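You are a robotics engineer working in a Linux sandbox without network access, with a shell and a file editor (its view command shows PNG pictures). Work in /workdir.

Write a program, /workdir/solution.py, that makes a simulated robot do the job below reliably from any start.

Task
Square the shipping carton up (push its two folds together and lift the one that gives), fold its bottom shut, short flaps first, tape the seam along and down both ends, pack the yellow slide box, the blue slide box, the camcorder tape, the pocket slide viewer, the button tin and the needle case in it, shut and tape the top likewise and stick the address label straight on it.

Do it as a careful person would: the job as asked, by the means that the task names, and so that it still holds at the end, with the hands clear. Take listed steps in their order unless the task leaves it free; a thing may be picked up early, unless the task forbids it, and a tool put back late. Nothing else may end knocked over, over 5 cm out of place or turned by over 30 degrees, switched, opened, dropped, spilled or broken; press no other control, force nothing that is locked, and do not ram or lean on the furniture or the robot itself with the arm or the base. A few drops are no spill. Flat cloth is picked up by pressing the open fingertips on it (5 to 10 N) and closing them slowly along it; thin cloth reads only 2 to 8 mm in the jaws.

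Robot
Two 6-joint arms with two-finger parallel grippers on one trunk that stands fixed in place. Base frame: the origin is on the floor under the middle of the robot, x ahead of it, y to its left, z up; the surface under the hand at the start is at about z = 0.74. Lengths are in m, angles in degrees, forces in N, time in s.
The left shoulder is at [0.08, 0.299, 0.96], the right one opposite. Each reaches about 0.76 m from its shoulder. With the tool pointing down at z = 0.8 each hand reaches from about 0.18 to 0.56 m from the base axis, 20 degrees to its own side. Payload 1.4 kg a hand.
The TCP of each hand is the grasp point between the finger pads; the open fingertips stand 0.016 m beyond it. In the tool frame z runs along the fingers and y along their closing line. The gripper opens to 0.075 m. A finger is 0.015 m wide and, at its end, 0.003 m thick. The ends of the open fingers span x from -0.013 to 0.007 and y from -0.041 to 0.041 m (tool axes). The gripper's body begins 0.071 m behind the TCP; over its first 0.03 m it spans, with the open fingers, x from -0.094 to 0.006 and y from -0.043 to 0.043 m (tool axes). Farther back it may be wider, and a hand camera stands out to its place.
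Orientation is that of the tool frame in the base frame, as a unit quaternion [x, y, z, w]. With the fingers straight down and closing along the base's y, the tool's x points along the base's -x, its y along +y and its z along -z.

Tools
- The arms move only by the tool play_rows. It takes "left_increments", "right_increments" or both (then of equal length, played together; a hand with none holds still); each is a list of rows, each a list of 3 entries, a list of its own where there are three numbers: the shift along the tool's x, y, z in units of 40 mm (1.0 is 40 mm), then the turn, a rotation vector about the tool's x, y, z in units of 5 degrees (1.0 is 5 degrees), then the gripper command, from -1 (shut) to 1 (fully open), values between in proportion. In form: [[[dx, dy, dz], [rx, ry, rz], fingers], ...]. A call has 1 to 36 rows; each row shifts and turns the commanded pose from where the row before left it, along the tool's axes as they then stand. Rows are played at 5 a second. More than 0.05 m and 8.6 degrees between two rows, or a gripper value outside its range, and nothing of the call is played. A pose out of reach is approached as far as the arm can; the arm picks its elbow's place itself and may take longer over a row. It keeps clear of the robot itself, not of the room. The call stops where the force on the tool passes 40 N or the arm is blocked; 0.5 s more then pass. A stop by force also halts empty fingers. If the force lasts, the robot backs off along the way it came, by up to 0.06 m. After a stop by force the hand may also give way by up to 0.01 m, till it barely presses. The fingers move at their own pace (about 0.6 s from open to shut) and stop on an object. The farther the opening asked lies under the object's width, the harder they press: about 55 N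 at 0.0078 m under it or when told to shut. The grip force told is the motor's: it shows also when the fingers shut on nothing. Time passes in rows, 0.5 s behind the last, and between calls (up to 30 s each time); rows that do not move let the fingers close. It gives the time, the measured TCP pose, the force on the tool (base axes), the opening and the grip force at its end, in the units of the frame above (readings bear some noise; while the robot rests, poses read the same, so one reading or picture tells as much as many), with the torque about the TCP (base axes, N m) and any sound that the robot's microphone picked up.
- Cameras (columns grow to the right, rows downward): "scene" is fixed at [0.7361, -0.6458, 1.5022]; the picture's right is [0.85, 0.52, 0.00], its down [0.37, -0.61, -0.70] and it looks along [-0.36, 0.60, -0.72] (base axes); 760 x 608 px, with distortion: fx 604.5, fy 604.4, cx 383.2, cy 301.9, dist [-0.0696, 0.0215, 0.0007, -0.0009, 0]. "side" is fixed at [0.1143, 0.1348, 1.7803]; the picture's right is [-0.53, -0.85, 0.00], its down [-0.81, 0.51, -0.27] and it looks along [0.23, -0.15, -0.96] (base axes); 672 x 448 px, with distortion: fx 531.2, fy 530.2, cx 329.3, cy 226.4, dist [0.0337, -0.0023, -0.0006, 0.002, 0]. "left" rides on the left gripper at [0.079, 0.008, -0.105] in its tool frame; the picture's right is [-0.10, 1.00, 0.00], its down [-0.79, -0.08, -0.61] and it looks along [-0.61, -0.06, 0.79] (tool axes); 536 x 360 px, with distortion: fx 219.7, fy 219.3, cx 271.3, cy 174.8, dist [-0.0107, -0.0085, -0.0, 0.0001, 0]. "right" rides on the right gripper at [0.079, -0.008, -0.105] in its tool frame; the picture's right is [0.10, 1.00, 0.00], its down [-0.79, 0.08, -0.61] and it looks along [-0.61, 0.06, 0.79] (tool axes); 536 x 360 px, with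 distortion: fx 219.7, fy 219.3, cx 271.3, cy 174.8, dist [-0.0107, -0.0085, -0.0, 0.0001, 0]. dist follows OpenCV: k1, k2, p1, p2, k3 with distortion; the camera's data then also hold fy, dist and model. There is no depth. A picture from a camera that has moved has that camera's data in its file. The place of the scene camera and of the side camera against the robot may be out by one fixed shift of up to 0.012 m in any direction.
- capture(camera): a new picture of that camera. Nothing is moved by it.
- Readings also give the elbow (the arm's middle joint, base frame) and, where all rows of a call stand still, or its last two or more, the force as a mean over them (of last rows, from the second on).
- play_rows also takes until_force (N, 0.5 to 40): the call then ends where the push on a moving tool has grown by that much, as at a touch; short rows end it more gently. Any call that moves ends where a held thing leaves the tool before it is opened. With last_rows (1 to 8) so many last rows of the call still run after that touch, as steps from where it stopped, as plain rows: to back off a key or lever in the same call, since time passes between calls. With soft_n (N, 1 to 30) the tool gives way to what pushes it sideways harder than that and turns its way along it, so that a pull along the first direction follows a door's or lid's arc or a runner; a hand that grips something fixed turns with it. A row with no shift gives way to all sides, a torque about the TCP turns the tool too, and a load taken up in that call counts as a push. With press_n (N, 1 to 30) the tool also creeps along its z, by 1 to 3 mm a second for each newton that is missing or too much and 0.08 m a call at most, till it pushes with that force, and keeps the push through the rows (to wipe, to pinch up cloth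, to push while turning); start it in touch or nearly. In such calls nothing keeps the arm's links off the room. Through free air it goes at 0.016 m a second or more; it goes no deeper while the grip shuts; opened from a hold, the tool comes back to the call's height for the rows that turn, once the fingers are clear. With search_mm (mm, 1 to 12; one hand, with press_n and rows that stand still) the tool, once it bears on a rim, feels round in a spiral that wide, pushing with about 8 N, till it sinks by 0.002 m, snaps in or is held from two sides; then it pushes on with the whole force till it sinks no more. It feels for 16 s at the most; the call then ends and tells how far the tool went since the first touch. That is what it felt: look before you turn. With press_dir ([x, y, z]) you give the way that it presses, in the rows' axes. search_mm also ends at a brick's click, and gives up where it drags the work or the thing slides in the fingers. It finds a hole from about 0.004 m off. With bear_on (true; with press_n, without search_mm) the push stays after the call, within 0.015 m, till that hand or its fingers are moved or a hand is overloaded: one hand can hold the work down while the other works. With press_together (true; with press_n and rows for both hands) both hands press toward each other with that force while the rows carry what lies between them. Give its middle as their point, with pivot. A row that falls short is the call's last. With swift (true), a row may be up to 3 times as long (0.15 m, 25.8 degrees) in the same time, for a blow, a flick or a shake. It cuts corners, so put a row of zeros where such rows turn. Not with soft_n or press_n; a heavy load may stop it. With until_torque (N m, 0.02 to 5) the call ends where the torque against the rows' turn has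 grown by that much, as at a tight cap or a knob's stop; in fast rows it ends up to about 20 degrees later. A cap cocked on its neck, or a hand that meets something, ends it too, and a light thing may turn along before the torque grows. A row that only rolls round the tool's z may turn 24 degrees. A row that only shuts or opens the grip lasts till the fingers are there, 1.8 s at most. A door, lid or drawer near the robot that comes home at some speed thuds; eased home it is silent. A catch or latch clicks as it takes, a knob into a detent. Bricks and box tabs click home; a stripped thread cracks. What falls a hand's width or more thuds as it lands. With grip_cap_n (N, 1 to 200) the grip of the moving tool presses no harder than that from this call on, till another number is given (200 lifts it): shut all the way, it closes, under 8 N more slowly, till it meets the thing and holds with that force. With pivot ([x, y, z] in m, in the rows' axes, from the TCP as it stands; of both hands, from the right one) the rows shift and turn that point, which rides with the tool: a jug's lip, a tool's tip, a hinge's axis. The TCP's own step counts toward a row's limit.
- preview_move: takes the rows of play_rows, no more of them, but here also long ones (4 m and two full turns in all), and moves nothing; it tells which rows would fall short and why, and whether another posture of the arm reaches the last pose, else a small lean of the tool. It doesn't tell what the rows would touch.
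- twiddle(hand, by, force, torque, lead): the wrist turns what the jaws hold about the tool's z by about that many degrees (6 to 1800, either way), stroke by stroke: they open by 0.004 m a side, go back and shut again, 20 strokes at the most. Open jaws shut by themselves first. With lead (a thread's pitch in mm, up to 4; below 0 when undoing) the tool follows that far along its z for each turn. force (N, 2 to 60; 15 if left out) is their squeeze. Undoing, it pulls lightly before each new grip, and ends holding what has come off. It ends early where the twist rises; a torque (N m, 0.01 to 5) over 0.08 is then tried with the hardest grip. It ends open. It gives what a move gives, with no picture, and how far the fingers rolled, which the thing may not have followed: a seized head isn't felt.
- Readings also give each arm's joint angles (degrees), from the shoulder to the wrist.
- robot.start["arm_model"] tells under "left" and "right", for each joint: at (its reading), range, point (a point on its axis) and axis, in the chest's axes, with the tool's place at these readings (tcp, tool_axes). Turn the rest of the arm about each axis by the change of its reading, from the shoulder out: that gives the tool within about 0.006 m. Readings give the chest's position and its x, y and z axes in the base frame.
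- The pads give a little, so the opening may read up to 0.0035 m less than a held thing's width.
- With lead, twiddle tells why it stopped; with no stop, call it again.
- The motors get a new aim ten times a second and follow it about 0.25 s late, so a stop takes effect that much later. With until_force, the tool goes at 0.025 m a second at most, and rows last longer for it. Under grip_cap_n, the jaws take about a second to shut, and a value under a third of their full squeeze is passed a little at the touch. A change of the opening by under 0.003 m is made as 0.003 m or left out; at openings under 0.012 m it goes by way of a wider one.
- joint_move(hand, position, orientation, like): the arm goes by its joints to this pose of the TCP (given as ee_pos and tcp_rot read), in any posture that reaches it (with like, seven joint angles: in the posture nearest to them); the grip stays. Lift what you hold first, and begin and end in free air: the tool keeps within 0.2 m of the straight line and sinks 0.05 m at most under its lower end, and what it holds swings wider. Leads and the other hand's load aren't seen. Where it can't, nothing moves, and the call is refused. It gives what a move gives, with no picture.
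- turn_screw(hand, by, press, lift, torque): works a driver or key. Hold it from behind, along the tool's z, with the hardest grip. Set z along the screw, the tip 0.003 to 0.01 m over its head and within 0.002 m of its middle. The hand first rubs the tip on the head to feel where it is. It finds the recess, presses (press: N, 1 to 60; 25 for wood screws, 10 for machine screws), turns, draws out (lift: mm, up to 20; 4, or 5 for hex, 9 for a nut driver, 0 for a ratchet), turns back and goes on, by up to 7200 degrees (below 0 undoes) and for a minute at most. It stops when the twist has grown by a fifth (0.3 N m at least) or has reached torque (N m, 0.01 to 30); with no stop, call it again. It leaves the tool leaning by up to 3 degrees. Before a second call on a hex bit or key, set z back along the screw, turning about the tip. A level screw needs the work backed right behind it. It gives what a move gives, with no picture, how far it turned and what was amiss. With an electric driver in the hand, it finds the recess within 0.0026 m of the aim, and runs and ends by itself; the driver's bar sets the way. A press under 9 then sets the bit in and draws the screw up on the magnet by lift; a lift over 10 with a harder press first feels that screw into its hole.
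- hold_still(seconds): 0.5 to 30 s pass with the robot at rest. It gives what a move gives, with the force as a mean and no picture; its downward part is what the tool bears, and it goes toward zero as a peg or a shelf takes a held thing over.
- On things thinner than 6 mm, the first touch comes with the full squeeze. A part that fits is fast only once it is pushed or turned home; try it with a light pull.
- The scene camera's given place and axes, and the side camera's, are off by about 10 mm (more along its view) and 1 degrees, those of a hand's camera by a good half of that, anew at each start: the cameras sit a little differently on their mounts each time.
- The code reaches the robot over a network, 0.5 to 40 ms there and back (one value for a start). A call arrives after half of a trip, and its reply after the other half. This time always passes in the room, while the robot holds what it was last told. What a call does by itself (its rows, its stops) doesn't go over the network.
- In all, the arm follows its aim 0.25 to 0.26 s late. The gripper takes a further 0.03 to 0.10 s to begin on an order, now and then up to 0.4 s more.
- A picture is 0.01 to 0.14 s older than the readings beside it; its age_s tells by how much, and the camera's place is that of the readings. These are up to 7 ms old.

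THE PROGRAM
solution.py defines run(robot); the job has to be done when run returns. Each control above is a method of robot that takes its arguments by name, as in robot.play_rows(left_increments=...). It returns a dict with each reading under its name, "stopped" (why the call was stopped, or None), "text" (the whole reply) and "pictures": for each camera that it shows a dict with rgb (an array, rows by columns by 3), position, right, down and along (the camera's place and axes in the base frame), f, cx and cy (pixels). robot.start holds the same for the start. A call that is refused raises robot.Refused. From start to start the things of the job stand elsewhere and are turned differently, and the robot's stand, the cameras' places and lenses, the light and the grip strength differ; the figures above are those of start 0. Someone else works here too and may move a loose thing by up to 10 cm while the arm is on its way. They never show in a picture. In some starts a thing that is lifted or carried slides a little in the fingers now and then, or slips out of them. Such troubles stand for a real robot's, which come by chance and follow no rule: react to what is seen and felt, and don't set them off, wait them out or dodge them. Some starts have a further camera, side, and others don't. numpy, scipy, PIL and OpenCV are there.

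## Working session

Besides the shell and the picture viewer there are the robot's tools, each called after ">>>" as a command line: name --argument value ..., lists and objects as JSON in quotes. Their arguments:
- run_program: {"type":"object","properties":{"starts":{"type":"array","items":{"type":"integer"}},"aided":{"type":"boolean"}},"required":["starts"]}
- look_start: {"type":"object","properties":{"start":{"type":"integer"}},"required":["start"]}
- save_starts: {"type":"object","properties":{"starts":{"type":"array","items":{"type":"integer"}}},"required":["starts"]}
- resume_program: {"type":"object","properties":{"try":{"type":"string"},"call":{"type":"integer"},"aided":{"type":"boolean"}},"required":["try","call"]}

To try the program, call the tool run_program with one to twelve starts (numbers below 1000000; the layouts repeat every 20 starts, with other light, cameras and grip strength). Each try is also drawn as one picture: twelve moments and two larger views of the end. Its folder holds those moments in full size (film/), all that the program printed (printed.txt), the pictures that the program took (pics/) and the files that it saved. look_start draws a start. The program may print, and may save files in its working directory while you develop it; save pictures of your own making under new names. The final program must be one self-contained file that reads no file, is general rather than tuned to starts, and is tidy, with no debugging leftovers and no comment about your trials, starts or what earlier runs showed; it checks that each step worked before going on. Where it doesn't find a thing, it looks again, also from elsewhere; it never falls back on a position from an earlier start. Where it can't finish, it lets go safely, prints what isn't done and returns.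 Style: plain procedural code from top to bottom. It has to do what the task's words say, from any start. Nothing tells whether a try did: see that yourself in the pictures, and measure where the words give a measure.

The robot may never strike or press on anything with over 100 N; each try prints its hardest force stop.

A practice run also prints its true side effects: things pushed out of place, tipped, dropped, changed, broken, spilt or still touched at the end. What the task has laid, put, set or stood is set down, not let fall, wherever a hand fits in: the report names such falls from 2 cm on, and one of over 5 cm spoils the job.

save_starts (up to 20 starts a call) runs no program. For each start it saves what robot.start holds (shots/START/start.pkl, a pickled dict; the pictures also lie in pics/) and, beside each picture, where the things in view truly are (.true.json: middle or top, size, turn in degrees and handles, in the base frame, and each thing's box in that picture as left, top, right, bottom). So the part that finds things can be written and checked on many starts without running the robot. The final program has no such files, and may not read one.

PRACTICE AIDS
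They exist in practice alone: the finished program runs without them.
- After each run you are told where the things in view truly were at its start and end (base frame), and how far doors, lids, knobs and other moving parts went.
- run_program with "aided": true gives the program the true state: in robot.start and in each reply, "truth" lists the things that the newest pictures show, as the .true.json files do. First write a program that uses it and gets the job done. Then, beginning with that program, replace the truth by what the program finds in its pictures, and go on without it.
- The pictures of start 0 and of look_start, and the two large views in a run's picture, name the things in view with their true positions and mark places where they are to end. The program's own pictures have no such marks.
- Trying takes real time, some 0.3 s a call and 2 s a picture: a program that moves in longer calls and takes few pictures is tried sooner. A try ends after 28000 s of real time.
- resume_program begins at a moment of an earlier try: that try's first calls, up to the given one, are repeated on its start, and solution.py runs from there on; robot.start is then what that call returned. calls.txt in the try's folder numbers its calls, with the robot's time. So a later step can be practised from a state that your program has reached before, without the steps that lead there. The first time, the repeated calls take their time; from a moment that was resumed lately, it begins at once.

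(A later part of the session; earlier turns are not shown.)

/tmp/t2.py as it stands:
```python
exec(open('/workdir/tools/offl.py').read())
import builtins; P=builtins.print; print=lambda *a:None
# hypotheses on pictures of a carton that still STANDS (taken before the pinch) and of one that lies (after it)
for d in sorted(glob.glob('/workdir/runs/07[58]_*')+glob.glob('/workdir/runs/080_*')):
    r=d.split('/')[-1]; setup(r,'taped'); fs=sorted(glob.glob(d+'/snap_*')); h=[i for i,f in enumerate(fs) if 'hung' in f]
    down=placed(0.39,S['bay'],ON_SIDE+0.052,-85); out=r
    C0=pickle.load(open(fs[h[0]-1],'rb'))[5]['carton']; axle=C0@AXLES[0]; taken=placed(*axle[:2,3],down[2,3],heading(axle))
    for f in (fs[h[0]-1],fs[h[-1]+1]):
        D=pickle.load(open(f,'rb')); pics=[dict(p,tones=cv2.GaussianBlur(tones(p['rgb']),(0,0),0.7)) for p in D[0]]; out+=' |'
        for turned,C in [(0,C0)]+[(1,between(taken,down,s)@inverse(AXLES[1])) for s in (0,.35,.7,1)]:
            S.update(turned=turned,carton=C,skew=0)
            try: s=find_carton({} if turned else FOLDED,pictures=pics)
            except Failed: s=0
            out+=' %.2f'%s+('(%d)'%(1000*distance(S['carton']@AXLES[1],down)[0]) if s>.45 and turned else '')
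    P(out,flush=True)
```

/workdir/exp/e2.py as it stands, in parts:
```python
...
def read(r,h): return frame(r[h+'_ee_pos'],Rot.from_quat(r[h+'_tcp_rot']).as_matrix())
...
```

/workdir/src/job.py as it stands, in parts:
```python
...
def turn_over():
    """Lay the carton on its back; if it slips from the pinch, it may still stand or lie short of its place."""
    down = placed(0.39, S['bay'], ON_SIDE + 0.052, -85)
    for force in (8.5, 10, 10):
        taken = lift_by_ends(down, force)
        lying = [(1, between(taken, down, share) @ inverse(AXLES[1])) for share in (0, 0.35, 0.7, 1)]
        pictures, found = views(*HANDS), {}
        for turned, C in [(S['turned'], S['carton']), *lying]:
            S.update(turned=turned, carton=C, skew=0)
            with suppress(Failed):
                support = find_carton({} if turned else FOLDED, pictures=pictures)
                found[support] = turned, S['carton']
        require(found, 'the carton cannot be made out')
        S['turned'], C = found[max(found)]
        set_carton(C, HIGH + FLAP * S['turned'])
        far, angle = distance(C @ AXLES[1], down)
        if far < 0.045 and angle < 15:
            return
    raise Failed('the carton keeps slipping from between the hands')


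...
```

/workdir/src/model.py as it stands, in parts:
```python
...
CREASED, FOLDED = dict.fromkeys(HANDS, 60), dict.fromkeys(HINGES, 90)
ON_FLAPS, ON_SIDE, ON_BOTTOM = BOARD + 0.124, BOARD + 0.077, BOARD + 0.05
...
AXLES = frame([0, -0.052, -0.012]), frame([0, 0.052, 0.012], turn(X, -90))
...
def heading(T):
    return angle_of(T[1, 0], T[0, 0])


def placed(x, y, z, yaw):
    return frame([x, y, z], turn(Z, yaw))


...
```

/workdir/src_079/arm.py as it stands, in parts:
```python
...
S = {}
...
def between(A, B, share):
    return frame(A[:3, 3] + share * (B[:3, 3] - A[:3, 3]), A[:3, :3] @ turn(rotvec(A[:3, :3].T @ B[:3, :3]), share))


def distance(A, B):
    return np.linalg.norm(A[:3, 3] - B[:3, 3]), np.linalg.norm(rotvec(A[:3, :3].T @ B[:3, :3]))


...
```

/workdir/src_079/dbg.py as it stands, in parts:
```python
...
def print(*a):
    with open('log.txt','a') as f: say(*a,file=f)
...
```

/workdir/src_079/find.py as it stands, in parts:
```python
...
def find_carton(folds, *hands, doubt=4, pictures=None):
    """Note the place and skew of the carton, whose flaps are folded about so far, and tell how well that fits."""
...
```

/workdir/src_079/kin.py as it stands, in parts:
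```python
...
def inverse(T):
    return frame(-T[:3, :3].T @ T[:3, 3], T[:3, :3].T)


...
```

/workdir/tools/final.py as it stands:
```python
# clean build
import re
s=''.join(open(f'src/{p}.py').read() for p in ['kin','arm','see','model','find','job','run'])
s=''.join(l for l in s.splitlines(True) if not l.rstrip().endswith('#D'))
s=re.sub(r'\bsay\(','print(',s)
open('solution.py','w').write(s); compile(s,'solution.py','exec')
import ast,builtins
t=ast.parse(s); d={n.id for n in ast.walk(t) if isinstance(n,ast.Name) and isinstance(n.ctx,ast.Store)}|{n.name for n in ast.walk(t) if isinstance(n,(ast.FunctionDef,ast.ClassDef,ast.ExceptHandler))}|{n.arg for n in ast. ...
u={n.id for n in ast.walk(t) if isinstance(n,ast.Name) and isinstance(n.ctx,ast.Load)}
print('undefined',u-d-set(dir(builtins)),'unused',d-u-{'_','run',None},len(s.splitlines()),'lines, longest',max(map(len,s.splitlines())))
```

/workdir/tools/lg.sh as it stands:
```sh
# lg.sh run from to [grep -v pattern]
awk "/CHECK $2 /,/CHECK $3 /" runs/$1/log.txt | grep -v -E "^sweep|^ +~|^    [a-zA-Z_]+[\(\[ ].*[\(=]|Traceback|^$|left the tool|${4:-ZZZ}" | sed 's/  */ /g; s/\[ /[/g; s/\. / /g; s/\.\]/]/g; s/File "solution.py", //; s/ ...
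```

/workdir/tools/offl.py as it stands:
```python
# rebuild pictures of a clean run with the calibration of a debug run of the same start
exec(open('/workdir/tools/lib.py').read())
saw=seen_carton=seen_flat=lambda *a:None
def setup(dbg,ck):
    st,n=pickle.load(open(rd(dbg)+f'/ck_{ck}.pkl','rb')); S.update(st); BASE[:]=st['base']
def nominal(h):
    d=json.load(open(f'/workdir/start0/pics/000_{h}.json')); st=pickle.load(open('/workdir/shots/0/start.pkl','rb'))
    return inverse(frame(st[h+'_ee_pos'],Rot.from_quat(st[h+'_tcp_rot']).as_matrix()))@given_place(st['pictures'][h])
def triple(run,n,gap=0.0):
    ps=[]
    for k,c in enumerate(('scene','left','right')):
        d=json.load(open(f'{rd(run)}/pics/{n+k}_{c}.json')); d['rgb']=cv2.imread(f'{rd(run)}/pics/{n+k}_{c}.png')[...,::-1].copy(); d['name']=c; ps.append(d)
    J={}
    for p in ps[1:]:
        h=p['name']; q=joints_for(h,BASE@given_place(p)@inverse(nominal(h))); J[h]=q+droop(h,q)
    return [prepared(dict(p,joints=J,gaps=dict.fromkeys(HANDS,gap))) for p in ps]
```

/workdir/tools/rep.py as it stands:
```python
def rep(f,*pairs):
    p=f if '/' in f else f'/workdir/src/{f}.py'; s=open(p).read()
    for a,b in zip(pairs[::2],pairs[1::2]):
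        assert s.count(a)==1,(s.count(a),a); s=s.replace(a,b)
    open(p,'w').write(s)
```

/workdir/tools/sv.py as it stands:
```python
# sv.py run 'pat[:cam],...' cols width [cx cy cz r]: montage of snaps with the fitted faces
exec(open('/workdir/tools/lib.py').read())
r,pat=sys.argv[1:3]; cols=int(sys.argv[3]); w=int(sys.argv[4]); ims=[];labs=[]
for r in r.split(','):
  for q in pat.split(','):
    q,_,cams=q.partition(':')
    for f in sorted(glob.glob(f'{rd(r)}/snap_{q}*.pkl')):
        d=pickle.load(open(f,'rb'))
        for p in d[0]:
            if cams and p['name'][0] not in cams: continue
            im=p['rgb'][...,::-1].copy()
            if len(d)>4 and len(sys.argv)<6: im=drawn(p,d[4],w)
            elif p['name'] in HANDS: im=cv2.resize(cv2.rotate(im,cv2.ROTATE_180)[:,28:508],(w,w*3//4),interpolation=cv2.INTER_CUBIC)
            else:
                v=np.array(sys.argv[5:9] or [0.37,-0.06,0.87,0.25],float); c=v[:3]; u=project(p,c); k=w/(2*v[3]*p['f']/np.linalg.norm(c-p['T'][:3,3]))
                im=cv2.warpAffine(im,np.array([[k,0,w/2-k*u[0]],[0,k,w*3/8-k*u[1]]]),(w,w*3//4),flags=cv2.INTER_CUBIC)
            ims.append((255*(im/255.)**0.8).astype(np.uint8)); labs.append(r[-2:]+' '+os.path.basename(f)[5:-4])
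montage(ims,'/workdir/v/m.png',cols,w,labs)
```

```bash
cd /workdir && sh tools/lg.sh 078_start5709 taped upright | grep -v "viewer\|tin \|box \|camcorder\|needle\|hung" | cut -c1-170; grep " carton " runs/078_start5709/log.txt | grep -o "s0\.[0-9]*" | tr '\n' ' '; n=$(ls runs/078_start5709 | grep hung | tail -1 | cut -d_ -f2); python3 tools/sv.py 078_start5709 "$(printf %03d $((10#$n+1))),$(printf %03d $((10#$n+2)))" 3 520
```

```text
CHECK taped 444 t 521.5 wall 984
74 carton [.425 -.107 .873] -47.7 by [6 -1 -0] .3 th 91 [90 89 89 89] s0.38 vs truth [13 21 0] 3.2 tilt 0 fbf=90 lbf=89 lw=90 rbf=89
 MOVED [-.055 .023 0 -39 ] .29247623848227355 .7129702991527369
79 carton [.354 -.062 .873] -86.1 by [-65 43 -7] -38.2 th 96 [88 90 84 92] s0.39 vs truth [-43 27 45] 3.3 tilt 90 lbf=89 lw=90 rbf=89
80 carton [.408 -.063 .824] -86.9 by [6 1 3] -1.9 th 90 [3 -0 -0 2] s0.40 
81 carton [.402 -.063 .824] -85.3 by [-6 -0 8] 1.6 th 90 [-1 0 -0 -1] s0.47 vs truth [7 18 -4] 4.1 tilt 0 fbf=90 lbf=89 lw=90
82 tipped [.451, -.084, .911] -89.0 154 fbf=90 lw=90 rbf=89 | l [.383 -.076 .95 ] e[-1 -1 -1] f[-1 1 0] w2.4 r [.274 -.3 1.056] e[0 0 0] f[0 0 0] w0.0
83 carton [.32 -.058 .799] -59.0 by [-5 6 5] -1.0 th 90 [0 -1 -1 -1] s0.58 vs truth [6 12 -1] 2.8 tilt 0 fbf=90 lw=90
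CHECK upright 491 t 572.6 wall 1050
s0.50 s0.35 s0.50 s0.54 s0.59 s0.47 s0.50 s0.57 s0.58 s0.45 s0.44 s0.48 s0.50 s0.49 s0.43 s0.38 s0.39 s0.40 s0.47 s0.58 s0.55 s0.55 s0.60 s0.60 s0.58 s0.57 s0.53 s0.65 s0.53 s0.54 s0.60 s0.58 s0.50 s0.66 s0.62 s0.60 s0.45 s0.48 s0.41 s0.59 
```

View /workdir/v/m.png

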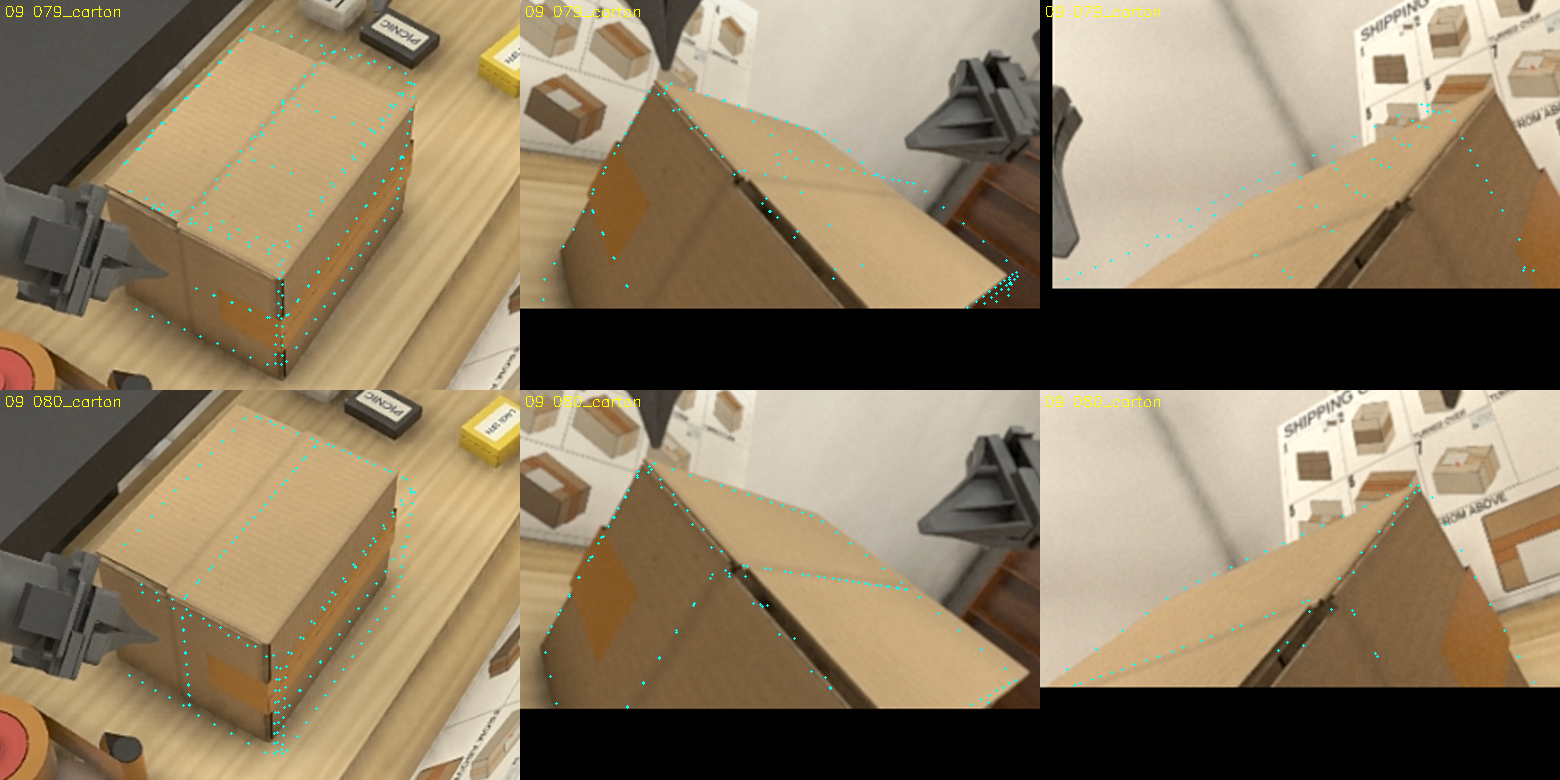

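```bash
cd /workdir && python3 - <<'EOF'
exec(open('tools/rep.py').read())
rep('job','''                found[support] = turned, S['carton']''','''                found[support - 2 * distance(C, S['carton'])[0]] = turned, S['carton']''')
EOF
sed -i "s/out+=' %.2f'%s+.*/out+=' %.2f'%(s and s-2*distance(C,S['carton'])[0])/" /tmp/t2.py
cat >> /tmp/t2.py <<'EOF'
setup('080_start7705','taped'); C0=S['carton']; down=placed(0.39,S['bay'],ON_SIDE+0.052,-85); axle=C0@AXLES[0]; taken=placed(*axle[:2,3],down[2,3],heading(axle))
for n in (455,471,487):
    pics=triple('079_start7705',n); out=str(n)
    for turned,C in [(0,C0)]+[(1,between(taken,down,s)@inverse(AXLES[1])) for s in (0,.35,.7,1)]:
        S.update(turned=turned,carton=C,skew=0)
        try: s=find_carton({} if turned else FOLDED,pictures=pics)
        except Failed: s=0
        out+=' %.2f'%(s and s-2*distance(C,S['carton'])[0])
    P(out)
EOF
timeout 550 python3 /tmp/t2.py
```

```text
075_start2000 | 0.53 0.25 0.00 0.00 0.15 | 0.00 0.36 0.41 0.44 0.48
075_start2308 | 0.50 0.00 0.00 0.00 0.00 | 0.26 0.00 0.24 0.53 0.55
075_start2512 | 0.54 0.26 0.00 0.00 0.00 | 0.00 0.00 0.26 0.49 0.53
075_start2716 | 0.53 0.26 0.00 0.00 0.00 | 0.18 -0.09 0.22 0.50 0.53
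075_start2817 | 0.50 0.25 0.23 0.22 0.00 | 0.00 0.00 0.19 0.50 0.53
075_start2918 | 0.48 0.28 0.06 0.00 0.00 | 0.18 -0.05 -0.00 0.47 0.51
075_start3002 | 0.51 0.24 0.00 0.00 0.00 | 0.22 0.40 0.21 0.49 0.54
075_start3103 | 0.49 0.26 0.23 0.00 0.00 | 0.00 0.00 0.00 0.49 0.54
075_start3204 | 0.42 0.28 0.00 0.24 0.00 | 0.00 0.29 0.34 0.38 0.42
075_start3306 | 0.53 0.25 0.00 0.00 0.00 | 0.00 0.00 0.23 0.52 0.55
075_start3407 | 0.44 0.00 0.00 0.00 0.00 | 0.00 0.00 0.00 0.43 0.46
075_start3509 | 0.43 0.00 0.18 0.00 0.00 | 0.22 0.32 0.36 0.40 0.45
078_start4008 | 0.48 0.00 0.00 0.00 0.00 | 0.24 0.46 0.49 0.52 0.54
078_start4313 | 0.52 0.25 0.00 0.00 0.00 | 0.13 0.40 0.46 0.50 0.52
078_start5201 | 0.45 0.27 0.24 0.00 0.00 | 0.00 0.37 0.41 0.46 0.49
078_start5303 | 0.50 0.24 0.00 0.00 0.00 | 0.19 0.37 0.42 0.48 0.52
078_start5406 | 0.49 0.28 0.19 0.00 0.00 | 0.00 0.00 0.23 0.47 0.50
078_start5502 | 0.52 0.27 0.20 0.00 0.00 | 0.19 0.40 0.43 0.51 0.55
078_start5604 | 0.42 0.24 0.00 0.00 0.00 | 0.00 0.00 0.23 0.42 0.46
078_start5709 | 0.34 0.26 0.00 0.00 0.00 | 0.23 0.25 0.31 0.35 0.39
078_start5816 | 0.51 0.00 0.00 0.00 0.00 | 0.11 0.38 0.19 0.47 0.50
078_start5917 | 0.44 0.28 0.00 0.00 0.00 | 0.17 0.37 0.41 0.46 0.50
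078_start6018 | 0.44 0.00 0.00 0.00 0.00 | 0.00 0.00 0.23 0.42 0.45
078_start6108 | 0.47 0.00 0.00 0.00 0.00 | 0.16 0.41 0.44 0.48 0.51
080_start7705 | 0.52 0.31 0.00 0.00 0.00 | 0.09 0.42 0.47 0.52 0.55
080_start8205 | 0.50 0.24 0.00 0.00 0.00 | 0.00 0.00 0.19 0.50 0.52
080_start8312 | 0.51 0.26 0.00 0.00 0.00 | 0.17 0.38 0.00 0.47 0.51
455 0.23 0.51 0.55 0.53 0.50
471 0.24 0.12 0.47 0.51 0.52
487 0.25 0.08 0.22 0.39 0.39
```

```bash
cd /workdir; for d in runs/07[01458]_*; do f=$d/log.txt; [ -f $f ] || continue; c(){ grep -c "$1" $f; }; echo "$(basename $d | sed s/_start/:/) pin$(c ' pin ') over$(c '^[0-9]* over ') iron$(c ' iron ') tape$(c TAPE) stow$(c ' stow ') peel$(c ' peeled ') slip$(c SLIPPED) stop$(c STOP) leant$(c LEANT) moved$(c MOVED) $(grep FAILED $f | cut -c1-60)"; done | awk '{k=$2" "$3" "$4" "$5" "$6" "$7; if (k!="pin1 over2 iron2 tape2 stow6 peel1") print}'; echo; grep -h "TAPE" runs/07[58]_*/log.txt | sed 's/.*TAPE//' | python3 -c "
import sys,re,numpy as np
a=np.array([[int(x) for x in re.findall(r'-?\d+',l)] for l in sys.stdin]); print(a.min(0),np.sort(a.min(1))[:10])"; grep -h "FEEDER\|LABEL" runs/07[58]_*/log.txt | sed 's/  */ /g' | paste - - | head -30
```

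```text
070:104 pin1 over1 iron1 tape3 stow0 peel0 slip0 stop1 leant0 moved2 FAILED the right arm cannot reach a pose on its way (joints 
070:205 pin1 over1 iron1 tape2 stow0 peel0 slip0 stop1 leant0 moved0 FAILED the right arm cannot reach a pose on its way (joints 
070:308 pin1 over1 iron0 tape0 stow0 peel0 slip0 stop1 leant0 moved1 FAILED the right flap jams ['fold_shut', 'fold_shorts', 'req
070:412 pin1 over1 iron1 tape0 stow0 peel0 slip0 stop1 leant0 moved0 FAILED the carton is not as it should be ['fold_shut', 'star
070:513 pin1 over1 iron1 tape0 stow0 peel0 slip0 stop1 leant0 moved0 FAILED the carton is not as it should be ['fold_shut', 'star
070:617 pin1 over1 iron1 tape3 stow0 peel0 slip0 stop1 leant0 moved0 FAILED the right arm cannot reach a pose on its way (joints 
070:720 pin1 over1 iron1 tape1 stow0 peel0 slip0 stop1 leant0 moved1 FAILED the right arm cannot reach a pose on its way (joints 
070:802 pin1 over1 iron2 tape4 stow6 peel0 slip0 stop4 leant0 moved0 FAILED the carton gave way under the tape gun ['tape_seam', 
070:903 pin1 over2 iron2 tape6 stow6 peel1 slip0 stop1 leant0 moved0 
071:1201 pin1 over1 iron1 tape3 stow0 peel0 slip0 stop2 leant0 moved0 FAILED an arm keeps falling short of its way ['pack', 'persi
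071:1409 pin1 over2 iron2 tape4 stow6 peel1 slip1 stop4 leant0 moved2 
071:1511 pin1 over2 iron2 tape4 stow6 peel1 slip0 stop2 leant0 moved0 
071:1716 pin1 over1 iron1 tape1 stow0 peel0 slip0 stop2 leant0 moved0 FAILED the pocket slide viewer is nowhere to be seen ['pack'
071:1819 pin1 over1 iron2 tape2 stow6 peel0 slip2 stop4 leant0 moved0 FAILED the long flaps do not go down ['tape_seam', 'persist'
071:308 pin1 over1 iron1 tape3 stow3 peel0 slip1 stop2 leant0 moved1 FAILED the left arm cannot reach a pose on its way (joints [
071:720 pin1 over1 iron1 tape3 stow1 peel0 slip0 stop2 leant0 moved2 FAILED an arm keeps falling short of its way ['pack', 'persi
074:1819 pin1 over2 iron2 tape2 stow6 peel2 slip0 stop2 leant0 moved0 
074:2000 pin1 over1 iron1 tape1 stow0 peel0 slip0 stop1 leant0 moved1 FAILED the left arm cannot reach a pose on its way (joints [
074:2308 pin1 over1 iron1 tape3 stow2 peel0 slip0 stop1 leant0 moved0 FAILED the left arm cannot reach a pose on its way (joints [
074:2512 pin1 over1 iron1 tape1 stow2 peel0 slip0 stop1 leant0 moved0 FAILED the left arm cannot reach a pose on its way (joints [
074:2716 pin1 over1 iron1 tape2 stow0 peel0 slip0 stop1 leant0 moved0 FAILED the right arm cannot reach a pose on its way (joints 
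074:2817 pin1 over1 iron1 tape1 stow3 peel0 slip1 stop3 leant0 moved0 FAILED the left arm cannot reach a pose on its way (joints [
074:2918 pin1 over1 iron1 tape1 stow2 peel0 slip0 stop2 leant0 moved7 FAILED the left arm cannot reach a pose on its way (joints [
074:3002 pin1 over1 iron2 tape2 stow6 peel1 slip0 stop2 leant0 moved2 FAILED the right arm cannot reach a pose on its way (joints 
075:3509 pin1 over2 iron2 tape2 stow6 peel2 slip2 stop4 leant3 moved1 
078:5303 pin1 over2 iron2 tape3 stow6 peel1 slip0 stop1 leant0 moved1 
078:5917 pin1 over2 iron2 tape2 stow6 peel2 slip1 stop3 leant0 moved1 

[22 23 15 25 25 23 22 21 21 20 22 22 17  2  0] [ 0 12 14 14 15 15 15 16 16 16]
 FEEDER [4.522 4.461 4.93 ]	 LABEL [ 0.001 -0.008 -0.001 1.021]
 FEEDER [4.437 4.378 4.479]	 LABEL [ 0.007 0.001 -0.001 0.749]
 FEEDER [4.513 4.451 4.437]	 LABEL [ 0.003 0.006 -0.003 0.903]
 FEEDER [4.441 4.4 4.373]	 LABEL [-0.003 0.006 -0.001 0.975]
 FEEDER [4.518 4.481 4.468]	 LABEL [ 0.005 -0. -0.002 1.173]
 FEEDER [4.414 4.369 4.38 ]	 LABEL [-0.003 0.003 0.001 1.15 ]
 FEEDER [4.5 4.446 4.442]	 LABEL [ 0.007 0.001 -0. -0.314]
 FEEDER [4.494 4.439 4.456]	 LABEL [-0.002 0.005 0. -0.283]
 FEEDER [4.293 4.241 4.282]	 LABEL [ 0.004 -0.003 0.001 -0.637]
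 FEEDER [4.464 4.412 4.419]	 LABEL [ 0. 0.006 -0.001 0.265]
 FEEDER [4.419 4.392 4.38 ]	 LABEL [0.002 0.004 0.001 0.213]
 FEEDER [5.577 4.599 4.585]	 FEEDER [4.536 4.463 4.449]
 LABEL [-0.002 0.006 0.002 0.854]	 FEEDER [4.452 4.416 4.397]
 LABEL [0.003 0.002 0.001 0.366]	 FEEDER [4.323 4.241 4.285]
 LABEL [-0.002 0.004 -0.001 0.999]	 FEEDER [4.366 4.342 4.334]
 LABEL [0.003 0.005 0. 3.467]	 FEEDER [4.557 4.5 4.458]
 LABEL [0. 0.01 0.001 0. ]	 FEEDER [4.5 4.433 4.431]
 LABEL [ 0.005 0.008 -0. -0.004]	 FEEDER [4.336 4.269 4.266]
 LABEL [0.001 0.001 0. 0.849]	 FEEDER [4.453 4.43 4.476]
 LABEL [-0.004 0.001 0. 0.106]	 FEEDER [4.543 4.468 4.484]
 LABEL [ 0.005 0.015 0.003 -0.086]	 FEEDER [4.486 4.419 4.42 ]
 LABEL [-0.002 0.002 -0.002 0.379]	 FEEDER [5.453 4.373 4.355]
 FEEDER [4.397 4.348 4.362]	 LABEL [0.007 0.003 0. 0.505]
 FEEDER [4.564 4.491 4.49 ]	 LABEL [ 0.006 0.003 0.003 -0.174]
 FEEDER [4.375 4.308 4.303]	 LABEL [-0. 0.008 0. 0.599]
```

```bash
cd /workdir && for f in runs/07[01458]_*/log.txt runs/080*/log.txt; do grep -B4 -A2 SLIPPED $f | grep -v "^ *l \[\|TXT" | sed 's/  */ /g' | cut -c1-120 | sed "s/stopped in//; s/the held thing.*//" | tr '\n' '|' | sed "s#^#$(echo $f | cut -d/ -f2 | sed s/_start/:/) #; s/|--|/\n   /g"; grep -q SLIPPED $f && echo; done
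```

```text
071:1409 7 yellow slide box [0.458 0.245 0.763] 82 [0.88 0.83] vs truth [-14. 24. -1.] 3 tilt 0|8 pick None None None lw=2| STOP 83  row 3 (left hand): | SLIPPED left|9 yellow slide box [0.457 0.244 0.764] 81 [0.86 0.82] vs truth [-14. 24. 0.] 3 tilt 0|10 pick None None None lw=2|
071:1819 8 blue slide box [0.535 0.196 0.758] 91 [0.64 0.79] vs truth [-6. 12. -2.] 2 tilt 11|9 pick [0.31, 0.005, 0.751] -90.0 0 lw=2| STOP 89  row 1 (left hand): | SLIPPED left|10 blue slide box [0.539 0.192 0.757] 91 [0.8 0.77] vs truth [-6. 13. -3.] 2 tilt 11|11 pick [0.31, 0.005, 0.751] -90.0 0 lw=2
   157 seam [0.506, -0.066, 0.799] -58.0 90 btf=90 bw=90 ftf=87 lbf=89 ltf=90 lw=89 rtf=90|158 tape gun [ 0.277 -0.387 0.779] 67 [0.87 0.7 ] vs truth [9. 6. 1.] 2 tilt 0| STOP 970  row 3 (right hand): | SLIPPED right|159 carton [ 0.442 -0.101 0.799] -56.5 by [-0. -4. 2.] -0.4 th 91 [88. 89. 49. 56.] s0.64 vs truth [-2. 11. -0.] 1.3 til|160 seam [0.508, -0.069, 0.799] -58.0 90 bbf=90 btf=84 bw=90 ftf=80 lbf=89 ltf=89 lw=89 rtf=89|
071:308 FAILED the left arm cannot reach a pose on its way (joints [-55. 62. -76. 83. -6. 1.]) ['pack', 'persist', 'stow', 'trav|107 failed [0.402, -0.058, 0.799] -60.0 90 bw=92 ltf=1 lw=87 rtf=-1 rw=87| STOP 767  row 1 (left hand): | SLIPPED left|
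074:2101  LABEL [ 0.005 0.003 -0.001 0.721]|CHECK label 916 t 1077.5 wall 1941|151 tape gun [ 0.272 -0.378 0.779] 67 [0.69 0.74] vs truth [7. 2. 1.] 2 tilt 0| STOP 926  row 3 (right hand): | SLIPPED right|152 tape gun [ 0.282 -0.379 0.778] 69 [0.73 0.78] vs truth [7. 4. 0.] 2 tilt 0|153 tape gun [ 0.352 -0.235 0.778] 6 [0.74 0.78] vs truth [ 1. 8. -0.] 2 tilt 0|
074:2817 83 blue slide box [0.486 0.441 0.763] 168 [0.89 0.81] vs truth [-1. 6. -1.] 1 tilt 0|84 pick [0.391, -0.03, 0.799] -59.0 90 bw=91 ftf=-1 rtf=-1 rw=88| STOP 557  row 9 (left hand): | SLIPPED left|FAILED the left arm cannot reach a pose on its way (joints [-17. 49. -76. 96. -5. 16.]) ['pack', 'persist', 'go', 'move'|85 failed [0.391, -0.03, 0.799] -59.0 90 bw=91 ftf=-1 ltf=1 rtf=-1 rw=88|
075:2000 71 seam [0.372, -0.135, 0.873] -48.0 90 bbf=88 bw=91 fbf=90 lbf=90 lw=88 rbf=90 rw=88|72 tape gun [ 0.248 -0.374 0.775] 65 [0.66 0.72] vs truth [-25. -10. -3.] -3 tilt 0| STOP 417  row 3 (right hand): | SLIPPED right|73 carton [ 0.419 -0.098 0.873] -51.3 by [ 1. -5. -1.] -0.3 th 89 [88. 89. 54. 55.] s0.72 vs truth [-15. -11. 0.] -2.2 t|74 seam [0.375, -0.136, 0.873] -49.0 90 bbf=90 bw=91 fbf=90 lbf=90 lw=88 rbf=90
   116 camcorder tape [0.434 0.197 0.755] 80 [0.8 0.73] vs truth [ -0. -14. -3.] -1 tilt 0|117 pick [0.41, -0.02, 0.799] -56.0 90 fbf=90 lbf=89 ltf=1 lw=88 rtf=-1| STOP 705  row 3 (left hand): | SLIPPED left|118 camcorder tape [0.43 0.2 0.755] 82 [0.74 0.7 ] vs truth [ -0. -12. -3.] -1 tilt 0|119 pick [0.41, -0.02, 0.799] -56.0 90 fbf=90 lbf=89 ltf=1 lw=88 rtf=-1| STOP 728  row 7 (left hand): | SLIPPED left| LEANT right [ 0. -0. 1. -0. -3. 0.] [ -0. -13. -12. 91. 0. 0.]| LEANT right [ 0. -0. 1. -0. -6. 0.] [ 0. -10. -18. 94. 0. 0.]|
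075:2817 86 pick [0.394, -0.035, 0.799] -60.0 90 bw=92 ftf=-1 rtf=-1 rw=87| STOP 546  row 12 (left hand): | SLIPPED left|87 blue slide box [0.669 0.265 0.761] 86 [0.45 0.44] vs truth [195. 123. -3.] 35 tilt 0|88 blue slide box [0.477 0.149 0.761] 142 [0.85 0.75] vs truth [ 3. 7. -3.] 1 tilt 0|
075:3306 55 seam [0.371, -0.14, 0.873] -53.0 90 bbf=87 bw=92 fbf=90 lbf=90 lw=87 rbf=90 rw=87|56 tape gun [ 0.256 -0.371 0.775] 66 [0.54 0.76] vs truth [-11. -3. -3.] 0 tilt 0| STOP 334  row 3 (right hand): | SLIPPED right|57 carton [ 0.424 -0.101 0.873] -54.1 by [ 2. -7. -0.] -1.1 th 88 [89. 92. 55. 53.] s0.66 vs truth [-11. -3. -0.] -0.4 t|58 seam [0.373, -0.143, 0.873] -54.0 90 bbf=90 bw=92 fbf=90 lbf=90 lw=87 rbf=90|59 tape gun [ 0.261 -0.37 0.777] 67 [0.63 0.79] vs truth [-10. -3. -1.] -1 tilt 0| STOP 361  row 3 (right hand): | SLIPPED right|60 carton [ 0.425 -0.099 0.873] -53.8 by [ 1. 2. -1.] 0.3 th 89 [89. 90. 55. 54.] s0.68 vs truth [-10. -0. -0.] -0.4 til|61 seam [0.373, -0.144, 0.873] -54.0 90 bbf=90 bw=91 fbf=90 lbf=90 lw=88 rbf=90
   97 yellow slide box [0.447 0.31 0.763] -121 [0.86 0.77] vs truth [-9. -1. -1.] -1 tilt 0|98 pick [0.404, -0.027, 0.799] -58.0 90 bw=91 rtf=-1 rw=88| STOP 605  row 3 (left hand): | SLIPPED left|99 yellow slide box [0.455 0.32 0.763] -121 [0.85 0.78] vs truth [-8. -0. -1.] -1 tilt 0|100 pick [0.404, -0.027, 0.799] -58.0 90 lw=88 rtf=-1 rw=88|
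075:3407 97 yellow slide box [0.474 0.349 0.761] 143 [0.73 0.8 ] vs truth [-9. 5. -3.] 1 tilt 0|98 pick [0.393, -0.028, 0.799] -57.0 90 bw=89 rw=90| STOP 563  row 3 (left hand): | SLIPPED left|99 yellow slide box [0.471 0.348 0.761] -36 [0.78 0.77] vs truth [-9. 6. -3.] 1 tilt 0|100 pick [0.393, -0.028, 0.799] -57.0 90 bw=89 rw=90|
075:3509 111 pocket slide viewer [0.217 0.251 0.765] -88 [0.76 0.72] vs truth [-15. 5. -1.] 3 tilt 0|112 pick [0.384, -0.039, 0.799] -62.0 90 lbf=89 ltf=1 lw=89 rtf=1| STOP 575  row 8 (left hand): | SLIPPED left|113 pocket slide viewer [0.333 0.199 0.767] -81 [0.84 0.7 ] vs truth [-10. 15. 1.] 3 tilt 0|114 pocket slide viewer [0.332 0.198 0.765] -81 [0.85 0.72] vs truth [-11. 14. -1.] 3 tilt 0
   134 needle case [0.306 0.425 0.759] 63 [0.85 0.83] vs truth [-25. 16. 0.] 4 tilt 0|135 pick [0.383, -0.041, 0.799] -61.0 90 bw=90 ftf=-1 rtf=-1 rw=89| STOP 734  row 4 (left hand): | SLIPPED left| LEANT right [ 0. 0. 0. 0. -2. -0.] [ -1. -11. -18. 91. 1. -1.]|136 needle case [0.332 0.411 0.755] -122 [0.86 0.85] vs truth [-23. 19. -4.] 4 tilt 0|
078:5709 84 pocket slide viewer [0.218 0.253 0.767] -87 [0.73 0.69] vs truth [-14. 7. 1.] 4 tilt 0|85 pick [0.382, -0.035, 0.799] -62.0 90 lbf=89 ltf=1 lw=90 rtf=1| STOP 506  row 4 (left hand): | SLIPPED left|86 pocket slide viewer [0.237 0.252 0.766] -88 [0.71 0.72] vs truth [-13. 8. 0.] 4 tilt 0|87 pick [0.382, -0.035, 0.799] -62.0 90 fbf=90 lbf=89 ltf=1 lw=90 rtf=1|
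078:5917 47 seam [0.359, -0.155, 0.873] -52.0 90 bbf=87 bw=91 fbf=90 lbf=90 lw=88 rbf=90 rw=88|48 tape gun [ 0.267 -0.369 0.778] 65 [0.8 0.77] vs truth [14. 1. 0.] 0 tilt 0| STOP 313  row 3 (right hand): | SLIPPED right|49 carton [ 0.429 -0.104 0.873] -51.5 by [ 0. -3. -0.] -0.7 th 89 [90. 90. 54. 52.] s0.68 vs truth [ 7. 6. -0.] 1.3 tilt|50 seam [0.361, -0.156, 0.873] -53.0 90 bbf=90 bw=90 fbf=90 lbf=90 lw=89 rbf=90|
078:6018 93 needle case [0.257 0.381 0.759] 95 [0.76 0.76] vs truth [-18. 7. 2.] 2 tilt 10|94 pick [0.409, -0.032, 0.799] -59.0 90 bw=92 ftf=-1 lw=87 rtf=-1 rw=87| STOP 597  row 5 (left hand): | SLIPPED left|95 needle case [0.31 0.362 0.762] -102 [0.77 0.75] vs truth [-18. 10. 3.] 2 tilt 0|96 needle case [0.309 0.362 0.762] 78 [0.86 0.75] vs truth [-19. 10. 3.] 2 tilt 0
    LABEL [ 0.006 0.003 0.003 -0.174]|CHECK label 922 t 1085.1 wall 1942|148 tape gun [ 0.28 -0.372 0.781] 67 [0.77 0.78] vs truth [2. 2. 3.] 2 tilt 0| STOP 934  row 3 (right hand): | SLIPPED right|149 tape gun [ 0.29 -0.369 0.78 ] 71 [0.78 0.78] vs truth [1. 5. 2.] 2 tilt 0|150 tape gun [ 0.359 -0.345 0.78 ] 6 [0.78 0.81] vs truth [-2. 7. 2.] 2 tilt 0|
```

```bash
cd /workdir && python3 tools/final.py && grep -n "#D\|pickle\|open(\|truth" solution.py; python3 -c "import solution; print('ok')"; rm -rf src_083; cp -r src src_083; cp solution.py src_083/solution_clean.py; md5sum solution.py; diff src_079/solution_clean.py solution.py; sed -n 1,40p solution.py; grep -n "#" solution.py | grep -v -- "-----"
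```

```text
undefined set() unused set() 1940 lines, longest 120
ok
ca6c6a4860f7bc96a796c0a7cad6e687  solution.py
1315c1315
<     """Pinch the carton's ends near its front wall, so that it swings onto its back, and tell where it was let go."""
---
>     """Pinch the carton's ends near its front wall, so that it swings onto its back, and tell where it was taken."""
1334c1334
<     return T
---
>     return placed(*axle[:2, 3], down[2, 3], heading(axle))
1341c1341,1342
<         cases = (S['turned'], S['carton']), (1, lift_by_ends(down, force) @ inverse(AXLES[1]))
---
>         taken = lift_by_ends(down, force)
>         lying = [(1, between(taken, down, share) @ inverse(AXLES[1])) for share in (0, 0.35, 0.7, 1)]
1343c1344
<         for turned, C in cases:
---
>         for turned, C in [(S['turned'], S['carton']), *lying]:
1347c1348
<                 found[support] = turned, S['carton']
---
>                 found[support - 2 * distance(C, S['carton'])[0]] = turned, S['carton']
import re
from contextlib import suppress

import numpy as np
import cv2
from scipy.ndimage import maximum_filter
from scipy.spatial.transform import Rotation as Rot
from scipy.optimize import least_squares

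HANDS = ('left', 'right')
SIDE = {'left': 1.0, 'right': -1.0}
X, Y, Z = np.eye(3)
DOWN = np.diag([-1.0, 1.0, -1.0])
LIMITS = np.array([[-148, 148], [-88, 118], [-70, 85], [-88, 88], [-88, 88], [-118, 118]], float)
LINKS = np.array([[0.02, 0, 0], [0, 0, 0.264], [0.245, 0, 0.06], [0.074, 0, 0], [0.1663, 0, 0], [0, 0, -0.044]])
SHOULDERS = {hand: np.array([0.06, 0.3 * SIDE[hand], 0.96]) for hand in HANDS}
AXES = (Z, Y, Y, Y, Z, X)
TOOL_AT_ZERO = np.array([[0, 0, 1.0], [0, 1, 0], [-1, 0, 0]])
# The robot's base, in a frame that is made level with the bench once that has been seen.
BASE = np.eye(4)


def vec(*a):
    return np.array(a, float)


def unit(v):
    return np.asarray(v, float) / np.linalg.norm(v)


def turn(axis, degrees):
    """Rotation by the axis' length times the degrees, of which there may be many."""
    if np.ndim(degrees) == 0:
        return cv2.Rodrigues(np.asarray(axis, float) * np.radians(degrees))[0]
    return Rot.from_rotvec(np.outer(degrees, axis), degrees=True).as_matrix().reshape(*np.shape(degrees), 3, 3)


def rotvec(R):
    return np.degrees(Rot.from_matrix(R).as_rotvec())

19:# The robot's base, in a frame that is made level with the bench once that has been seen.
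652:# Tool place (y toward the hand's own side), heading, lean and roll of the calibration views.
677:# The carton's frame is in its middle, with x along the seam and z toward the flaps in hand.
684:# The line that the carton is swung about, in its frames before and after it has been turned over.
687:# The gun's frame has x from the handle to the nose and z out of its upper side.
694:# Sizes of the goods in the order of packing, each with its place: row, the hand's lean, and what it is laid on.
754:# The upper sides of the things, in the colours that they have beside such wood.
1575:    # The tape now keeps the flaps shut, and the left hand holds the carton from beside the seam.
```

>>> run_program --starts '[9001,9111,9214,9315,9416,9517,9618,9719,9805,9908,10010,10112]'

```text
start 9001: the program ran to its end; ended at 1113 s after 868 calls; force stops 0; side effects: none; picture: runs/083_start9001/film.png
truly, at the start (base frame, m): shipping carton middle [0.305, 0.116, 0.751], turned -90.0 degrees; yellow slide box middle [0.44, 0.301, 0.764], turned 0.0 degrees; shipping carton inside top [0.263, 0.116, 0.827], turned -90.0 degrees; blue slide box middle [0.47, 0.415, 0.764], turned -111.0 degrees; camcorder tape middle [0.33, 0.301, 0.758], turned 0.0 degrees; pocket slide viewer middle [0.225, 0.301, 0.766], turned -90.0 degrees; button tin middle [0.225, 0.389, 0.762], turned -90.0 degrees; needle case middle [0.314, 0.428, 0.759], turned -31.0 degrees; address label middle [0.411, -0.384, 0.824], turned -90.0 degrees; shipping carton back wall middle [0.306, -0.034, 0.76], turned to 178.0 degrees (shut 90.0, open 0.0); shipping carton back bottom flap middle [0.219, -0.034, 0.76], turned to 0.0 degrees (shut 90.0, open 0.0); shipping carton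 front bottom flap middle [0.219, 0.116, 0.751], turned to 0.0 degrees (shut 90.0, open 0.0); packing board middle [0.335, 0.011, 0.744], turned -90.0 degrees; shipping carton left wall middle [0.305, 0.151, 0.757], turned to 2.0 degrees (shut 90.0, open 0.0); shipping carton left bottom flap middle [0.223, 0.151, 0.757], turned to 0.0 degrees (shut 90.0, open 0.0); shipping carton right wall middle [0.306, -0.069, 0.753], turned to 2.0 degrees (shut 90.0, open 0.0)
truly, at the end (base frame, m): shipping carton middle [0.454, 0.044, 0.799], turned -67.0 degrees; yellow slide box middle [0.416, 0.027, 0.769], turned -65.0 degrees; blue slide box middle [0.35, -0.001, 0.769], turned 111.0 degrees; camcorder tape middle [0.403, 0.018, 0.793], turned -67.0 degrees; pocket slide viewer middle [0.445, -0.038, 0.773], turned -158.0 degrees; button tin middle [0.378, -0.071, 0.769], turned 100.0 degrees; needle case middle [0.352, -0.002, 0.794], turned -67.0 degrees; address label middle [0.386, 0.013, 0.849], turned 23.0 degrees; shipping carton left top flap middle [0.357, 0.08, 0.843], turned to 89.8 degrees (shut 90.0, open 0.0); red tape gun middle [0.354, -0.244, 0.778], turned 4.0 degrees; shipping carton left wall middle [0.341, 0.114, 0.799], turned to 87.5 degrees (shut 90.0, open 0.0); label feeder middle [0.438, -0.384, 0.786], turned -90.0 degrees; shipping carton right top flap middle [0.411, -0.057, 0.843], turned to 89.8 degrees (shut 90.0, open 0.0); shipping carton front top flap middle [0.418, 0.029, 0.847], turned to 90.0 degrees (shut 90.0, open 0.0); shipping carton back top flap middle [0.35, -0.006, 0.847], turned to 90.1 degrees (shut 90.0, open 0.0); shipping carton right wall middle [0.427, -0.092, 0.799], turned to 87.5 degrees (shut 90.0, open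 0.0)
truly, parts that move: shipping carton back wall turns from 90 (shut) to 0 (open) degrees: 178 at the start, 45 to 178 on the way, 92.5 at the end; shipping carton back bottom flap turns from 90 (shut) to 0 (open) degrees: 0 at the start, -2.8 to 90.3 on the way, 90 at the end; shipping carton front bottom flap turns from 90 (shut) to 0 (open) degrees: 0 at the start, -3.6 to 90.3 on the way, 90 at the end; shipping carton left wall turns from 90 (shut) to 0 (open) degrees: 2 at the start, 2 to 135 on the way, 87.5 at the end; shipping carton left bottom flap turns from 90 (shut) to 0 (open) degrees: 0 at the start, 0 to 117.2 on the way, 89.7 at the end; shipping carton right wall turns from 90 (shut) to 0 (open) degrees: 2 at the start, 2 to 135 on the way, 87.5 at the end; shipping carton left top flap turns from 90 (shut) to 0 (open) degrees: 0 at the start, 0 to 107.7 on the way, 89.8 at the end; shipping carton front top flap turns from 90 (shut) to 0 (open) degrees: 0 at the start, -9 to 90 on the way, 90 at the end

start 9111: the program ran to its end; ended at 1159 s after 917 calls; force stops 0; side effects: none; picture: runs/083_start9111/film.png
truly, at the start (base frame, m): shipping carton middle [0.313, 0.074, 0.751], turned -90.0 degrees; yellow slide box middle [0.489, 0.414, 0.764], turned 72.0 degrees; shipping carton inside top [0.27, 0.074, 0.827], turned -90.0 degrees; blue slide box middle [0.545, 0.238, 0.761], turned 119.0 degrees; camcorder tape middle [0.347, 0.237, 0.758], turned -45.0 degrees; pocket slide viewer middle [0.233, 0.26, 0.766], turned -90.0 degrees; button tin middle [0.233, 0.348, 0.762], turned -90.0 degrees; needle case middle [0.339, 0.397, 0.759], turned -141.0 degrees; address label middle [0.416, -0.426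, 0.824], turned -90.0 degrees; shipping carton back wall middle [0.312, -0.076, 0.76], turned to 178.0 degrees (shut 90.0, open 0.0); shipping carton back bottom flap middle [0.226, -0.075, 0.76], turned to 0.0 degrees (shut 90.0, open 0.0); shipping carton front bottom flap middle [0.226, 0.075, 0.751], turned to 0.0 degrees (shut 90.0, open 0.0); packing board middle [0.342, -0.031, 0.744], turned -90.0 degrees; shipping carton left wall middle [0.313, 0.109, 0.757], turned to 2.0 degrees (shut 90.0, open 0.0); shipping carton left bottom flap middle [0.23, 0.11, 0.757], turned to 0.0 degrees (shut 90.0, open 0.0); shipping carton right wall middle [0.312, -0.111, 0.753], turned to 2.0 degrees (shut 90.0, open 0.0)
truly, at the end (base frame, m): shipping carton middle [0.483, 0.0, 0.799], turned -53.0 degrees; yellow slide box middle [0.45, -0.024, 0.769], turned -53.0 degrees; shipping carton inside top [0.422, -0.046, 0.757], turned -53.0 degrees; blue slide box middle [0.393, -0.07, 0.769], turned 126.0 degrees; camcorder tape middle [0.439, -0.036, 0.793], turned -49.0 degrees; pocket slide viewer middle [0.497, -0.086, 0.773], turned -57.0 degrees; button tin middle [0.433, -0.127, 0.769], turned 118.0 degrees; needle case middle [0.393, -0.067, 0.795], turned 128.0 degrees; address label middle [0.417, -0.052, 0.849], turned 37.0 degrees; red tape gun middle [0.356, -0.285, 0.778], turned 4.0 degrees; shipping carton back top flap middle [0.394, -0.074, 0.847], turned to 90.2 degrees (shut 90.0, open 0.0); shipping carton back wall middle [0.364, -0.097, 0.799], turned to 92.3 degrees (shut 90.0, open 0.0); label feeder middle [0.442, -0.426, 0.786], turned -90.0 degrees; shipping carton right top flap middle [0.467, -0.108, 0.843], turned to 89.9 degrees (shut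 90.0, open 0.0); shipping carton left top flap middle [0.38, 0.011, 0.843], turned to 89.9 degrees (shut 90.0, open 0.0); shipping carton right wall middle [0.491, -0.138, 0.799], turned to 87.7 degrees (shut 90.0, open 0.0)
truly, parts that move: shipping carton back wall turns from 90 (shut) to 0 (open) degrees: 178 at the start, 45 to 178 on the way, 92.3 at the end; shipping carton back bottom flap turns from 90 (shut) to 0 (open) degrees: 0 at the start, -5.2 to 90.3 on the way, 90 at the end; shipping carton front bottom flap turns from 90 (shut) to 0 (open) degrees: 0 at the start, -4.6 to 90.3 on the way, 90 at the end; shipping carton left wall turns from 90 (shut) to 0 (open) degrees: 2 at the start, 2 to 135 on the way, 87.7 at the end; shipping carton left bottom flap turns from 90 (shut) to 0 (open) degrees: 0 at the start, 0 to 114 on the way, 89.7 at the end; shipping carton right wall turns from 90 (shut) to 0 (open) degrees: 2 at the start, 2 to 135 on the way, 87.7 at the end; shipping carton right bottom flap turns from 90 (shut) to 0 (open) degrees: -0 at the start, -0 to 107.1 on the way, 89.8 at the end; shipping carton left top flap turns from 90 (shut) to 0 (open) degrees: 0 at the start, 0 to 108.6 on the way, 89.9 at the end

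start 9214: the program ran to its end; ended at 1112 s after 886 calls; force stops 0; side effects: none; picture: runs/083_start9214/film.png
truly, at the start (base frame, m): shipping carton middle [0.313, 0.042, 0.751], turned -90.0 degrees; yellow slide box middle [0.533, 0.29, 0.762], turned 116.0 degrees; shipping carton inside top [0.271, 0.042, 0.827], turned -90.0 degrees; blue slide box middle [0.485, 0.381, 0.764], turned 169.0 degrees; camcorder tape middle [0.336, 0.227, 0.758], turned 0.0 degrees; pocket slide viewer middle [0.231, 0.227, 0.766], turned -90.0 degrees; button tin middle [0.268, 0.307, 0.762], turned -75.0 degrees; needle case middle [0.345, 0.374, 0.759], turned 103.0 degrees; address label middle [0.421, -0.457, 0.824], turned -90.0 degrees; shipping carton back bottom flap middle [0.227, -0.108, 0.76], turned to 0.0 degrees (shut 90.0, open 0.0); shipping carton back wall middle [0.314, -0.108, 0.76], turned to 178.0 degrees (shut 90.0, open 0.0); shipping carton front bottom flap middle [0.226, 0.042, 0.751], turned to 0.0 degrees (shut 90.0, open 0.0); shipping carton left bottom flap middle [0.23, 0.077, 0.757], turned to 0.0 degrees (shut 90.0, open 0.0); packing board middle [0.343, -0.062, 0.744], turned -90.0 degrees; shipping carton left wall middle [0.312, 0.077, 0.757], turned to 2.0 degrees (shut 90.0, open 0.0); shipping carton right bottom flap middle [0.231, -0.143, 0.753], turned to -0.0 degrees (shut 90.0, open 0.0)
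truly, at the end (base frame, m): shipping carton middle [0.491, -0.04, 0.799], turned -52.0 degrees; yellow slide box middle [0.458, -0.067, 0.769], turned 129.0 degrees; shipping carton inside top [0.43, -0.087, 0.757], turned -52.0 degrees; blue slide box middle [0.402, -0.11, 0.769], turned 129.0 degrees; camcorder tape middle [0.441, -0.07, 0.793], turned -52.0 degrees; pocket slide viewer middle [0.508, -0.12, 0.773], turned -57.0 degrees; button tin middle [0.447, -0.161, 0.769], turned -64.0 degrees; needle case middle [0.4, -0.109, 0.794], turned -55.0 degrees; address label middle [0.435, -0.09, 0.85], turned 39.0 degrees; red tape gun middle [0.357, -0.316, 0.778], turned 5.0 degrees; shipping carton back top flap middle [0.401, -0.113, 0.847], turned to 90.2 degrees (shut 90.0, open 0.0); shipping carton back wall middle [0.371, -0.136, 0.799], turned to 91.3 degrees (shut 90.0, open 0.0); shipping carton right top flap middle [0.475, -0.147, 0.843], turned to 89.9 degrees (shut 90.0, open 0.0); label feeder middle [0.447, -0.457, 0.786], turned -90.0 degrees; shipping carton left top flap middle [0.387, -0.029, 0.843], turned to 89.9 degrees (shut 90.0, open 0.0); shipping carton right wall middle [0.499, -0.177, 0.799], turned to 88.7 degrees (shut 90.0, open 0.0)
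truly, parts that move: shipping carton back bottom flap turns from 90 (shut) to 0 (open) degrees: 0 at the start, -6.8 to 90.2 on the way, 90 at the end; shipping carton back wall turns from 90 (shut) to 0 (open) degrees: 178 at the start, 45 to 178 on the way, 91.3 at the end; shipping carton front bottom flap turns from 90 (shut) to 0 (open) degrees: 0 at the start, -4.6 to 90.3 on the way, 90 at the end; shipping carton left bottom flap turns from 90 (shut) to 0 (open) degrees: 0 at the start, 0 to 113.9 on the way, 89.7 at the end; shipping carton left wall turns from 90 (shut) to 0 (open) degrees: 2 at the start, 2 to 135 on the way, 88.7 at the end; shipping carton right bottom flap turns from 90 (shut) to 0 (open) degrees: -0 at the start, -0 to 108.2 on the way, 89.8 at the end; shipping carton right wall turns from 90 (shut) to 0 (open) degrees: 2 at the start, 2 to 135 on the way, 88.7 at the end; shipping carton right top flap turns from 90 (shut) to 0 (open) degrees: -0 at the start, -2.6 to 109.2 on the way, 89.9 at the end

start 9315: the program ran to its end; ended at 1107 s after 882 calls; force stops 0; side effects: none; picture: runs/083_start9315/film.png
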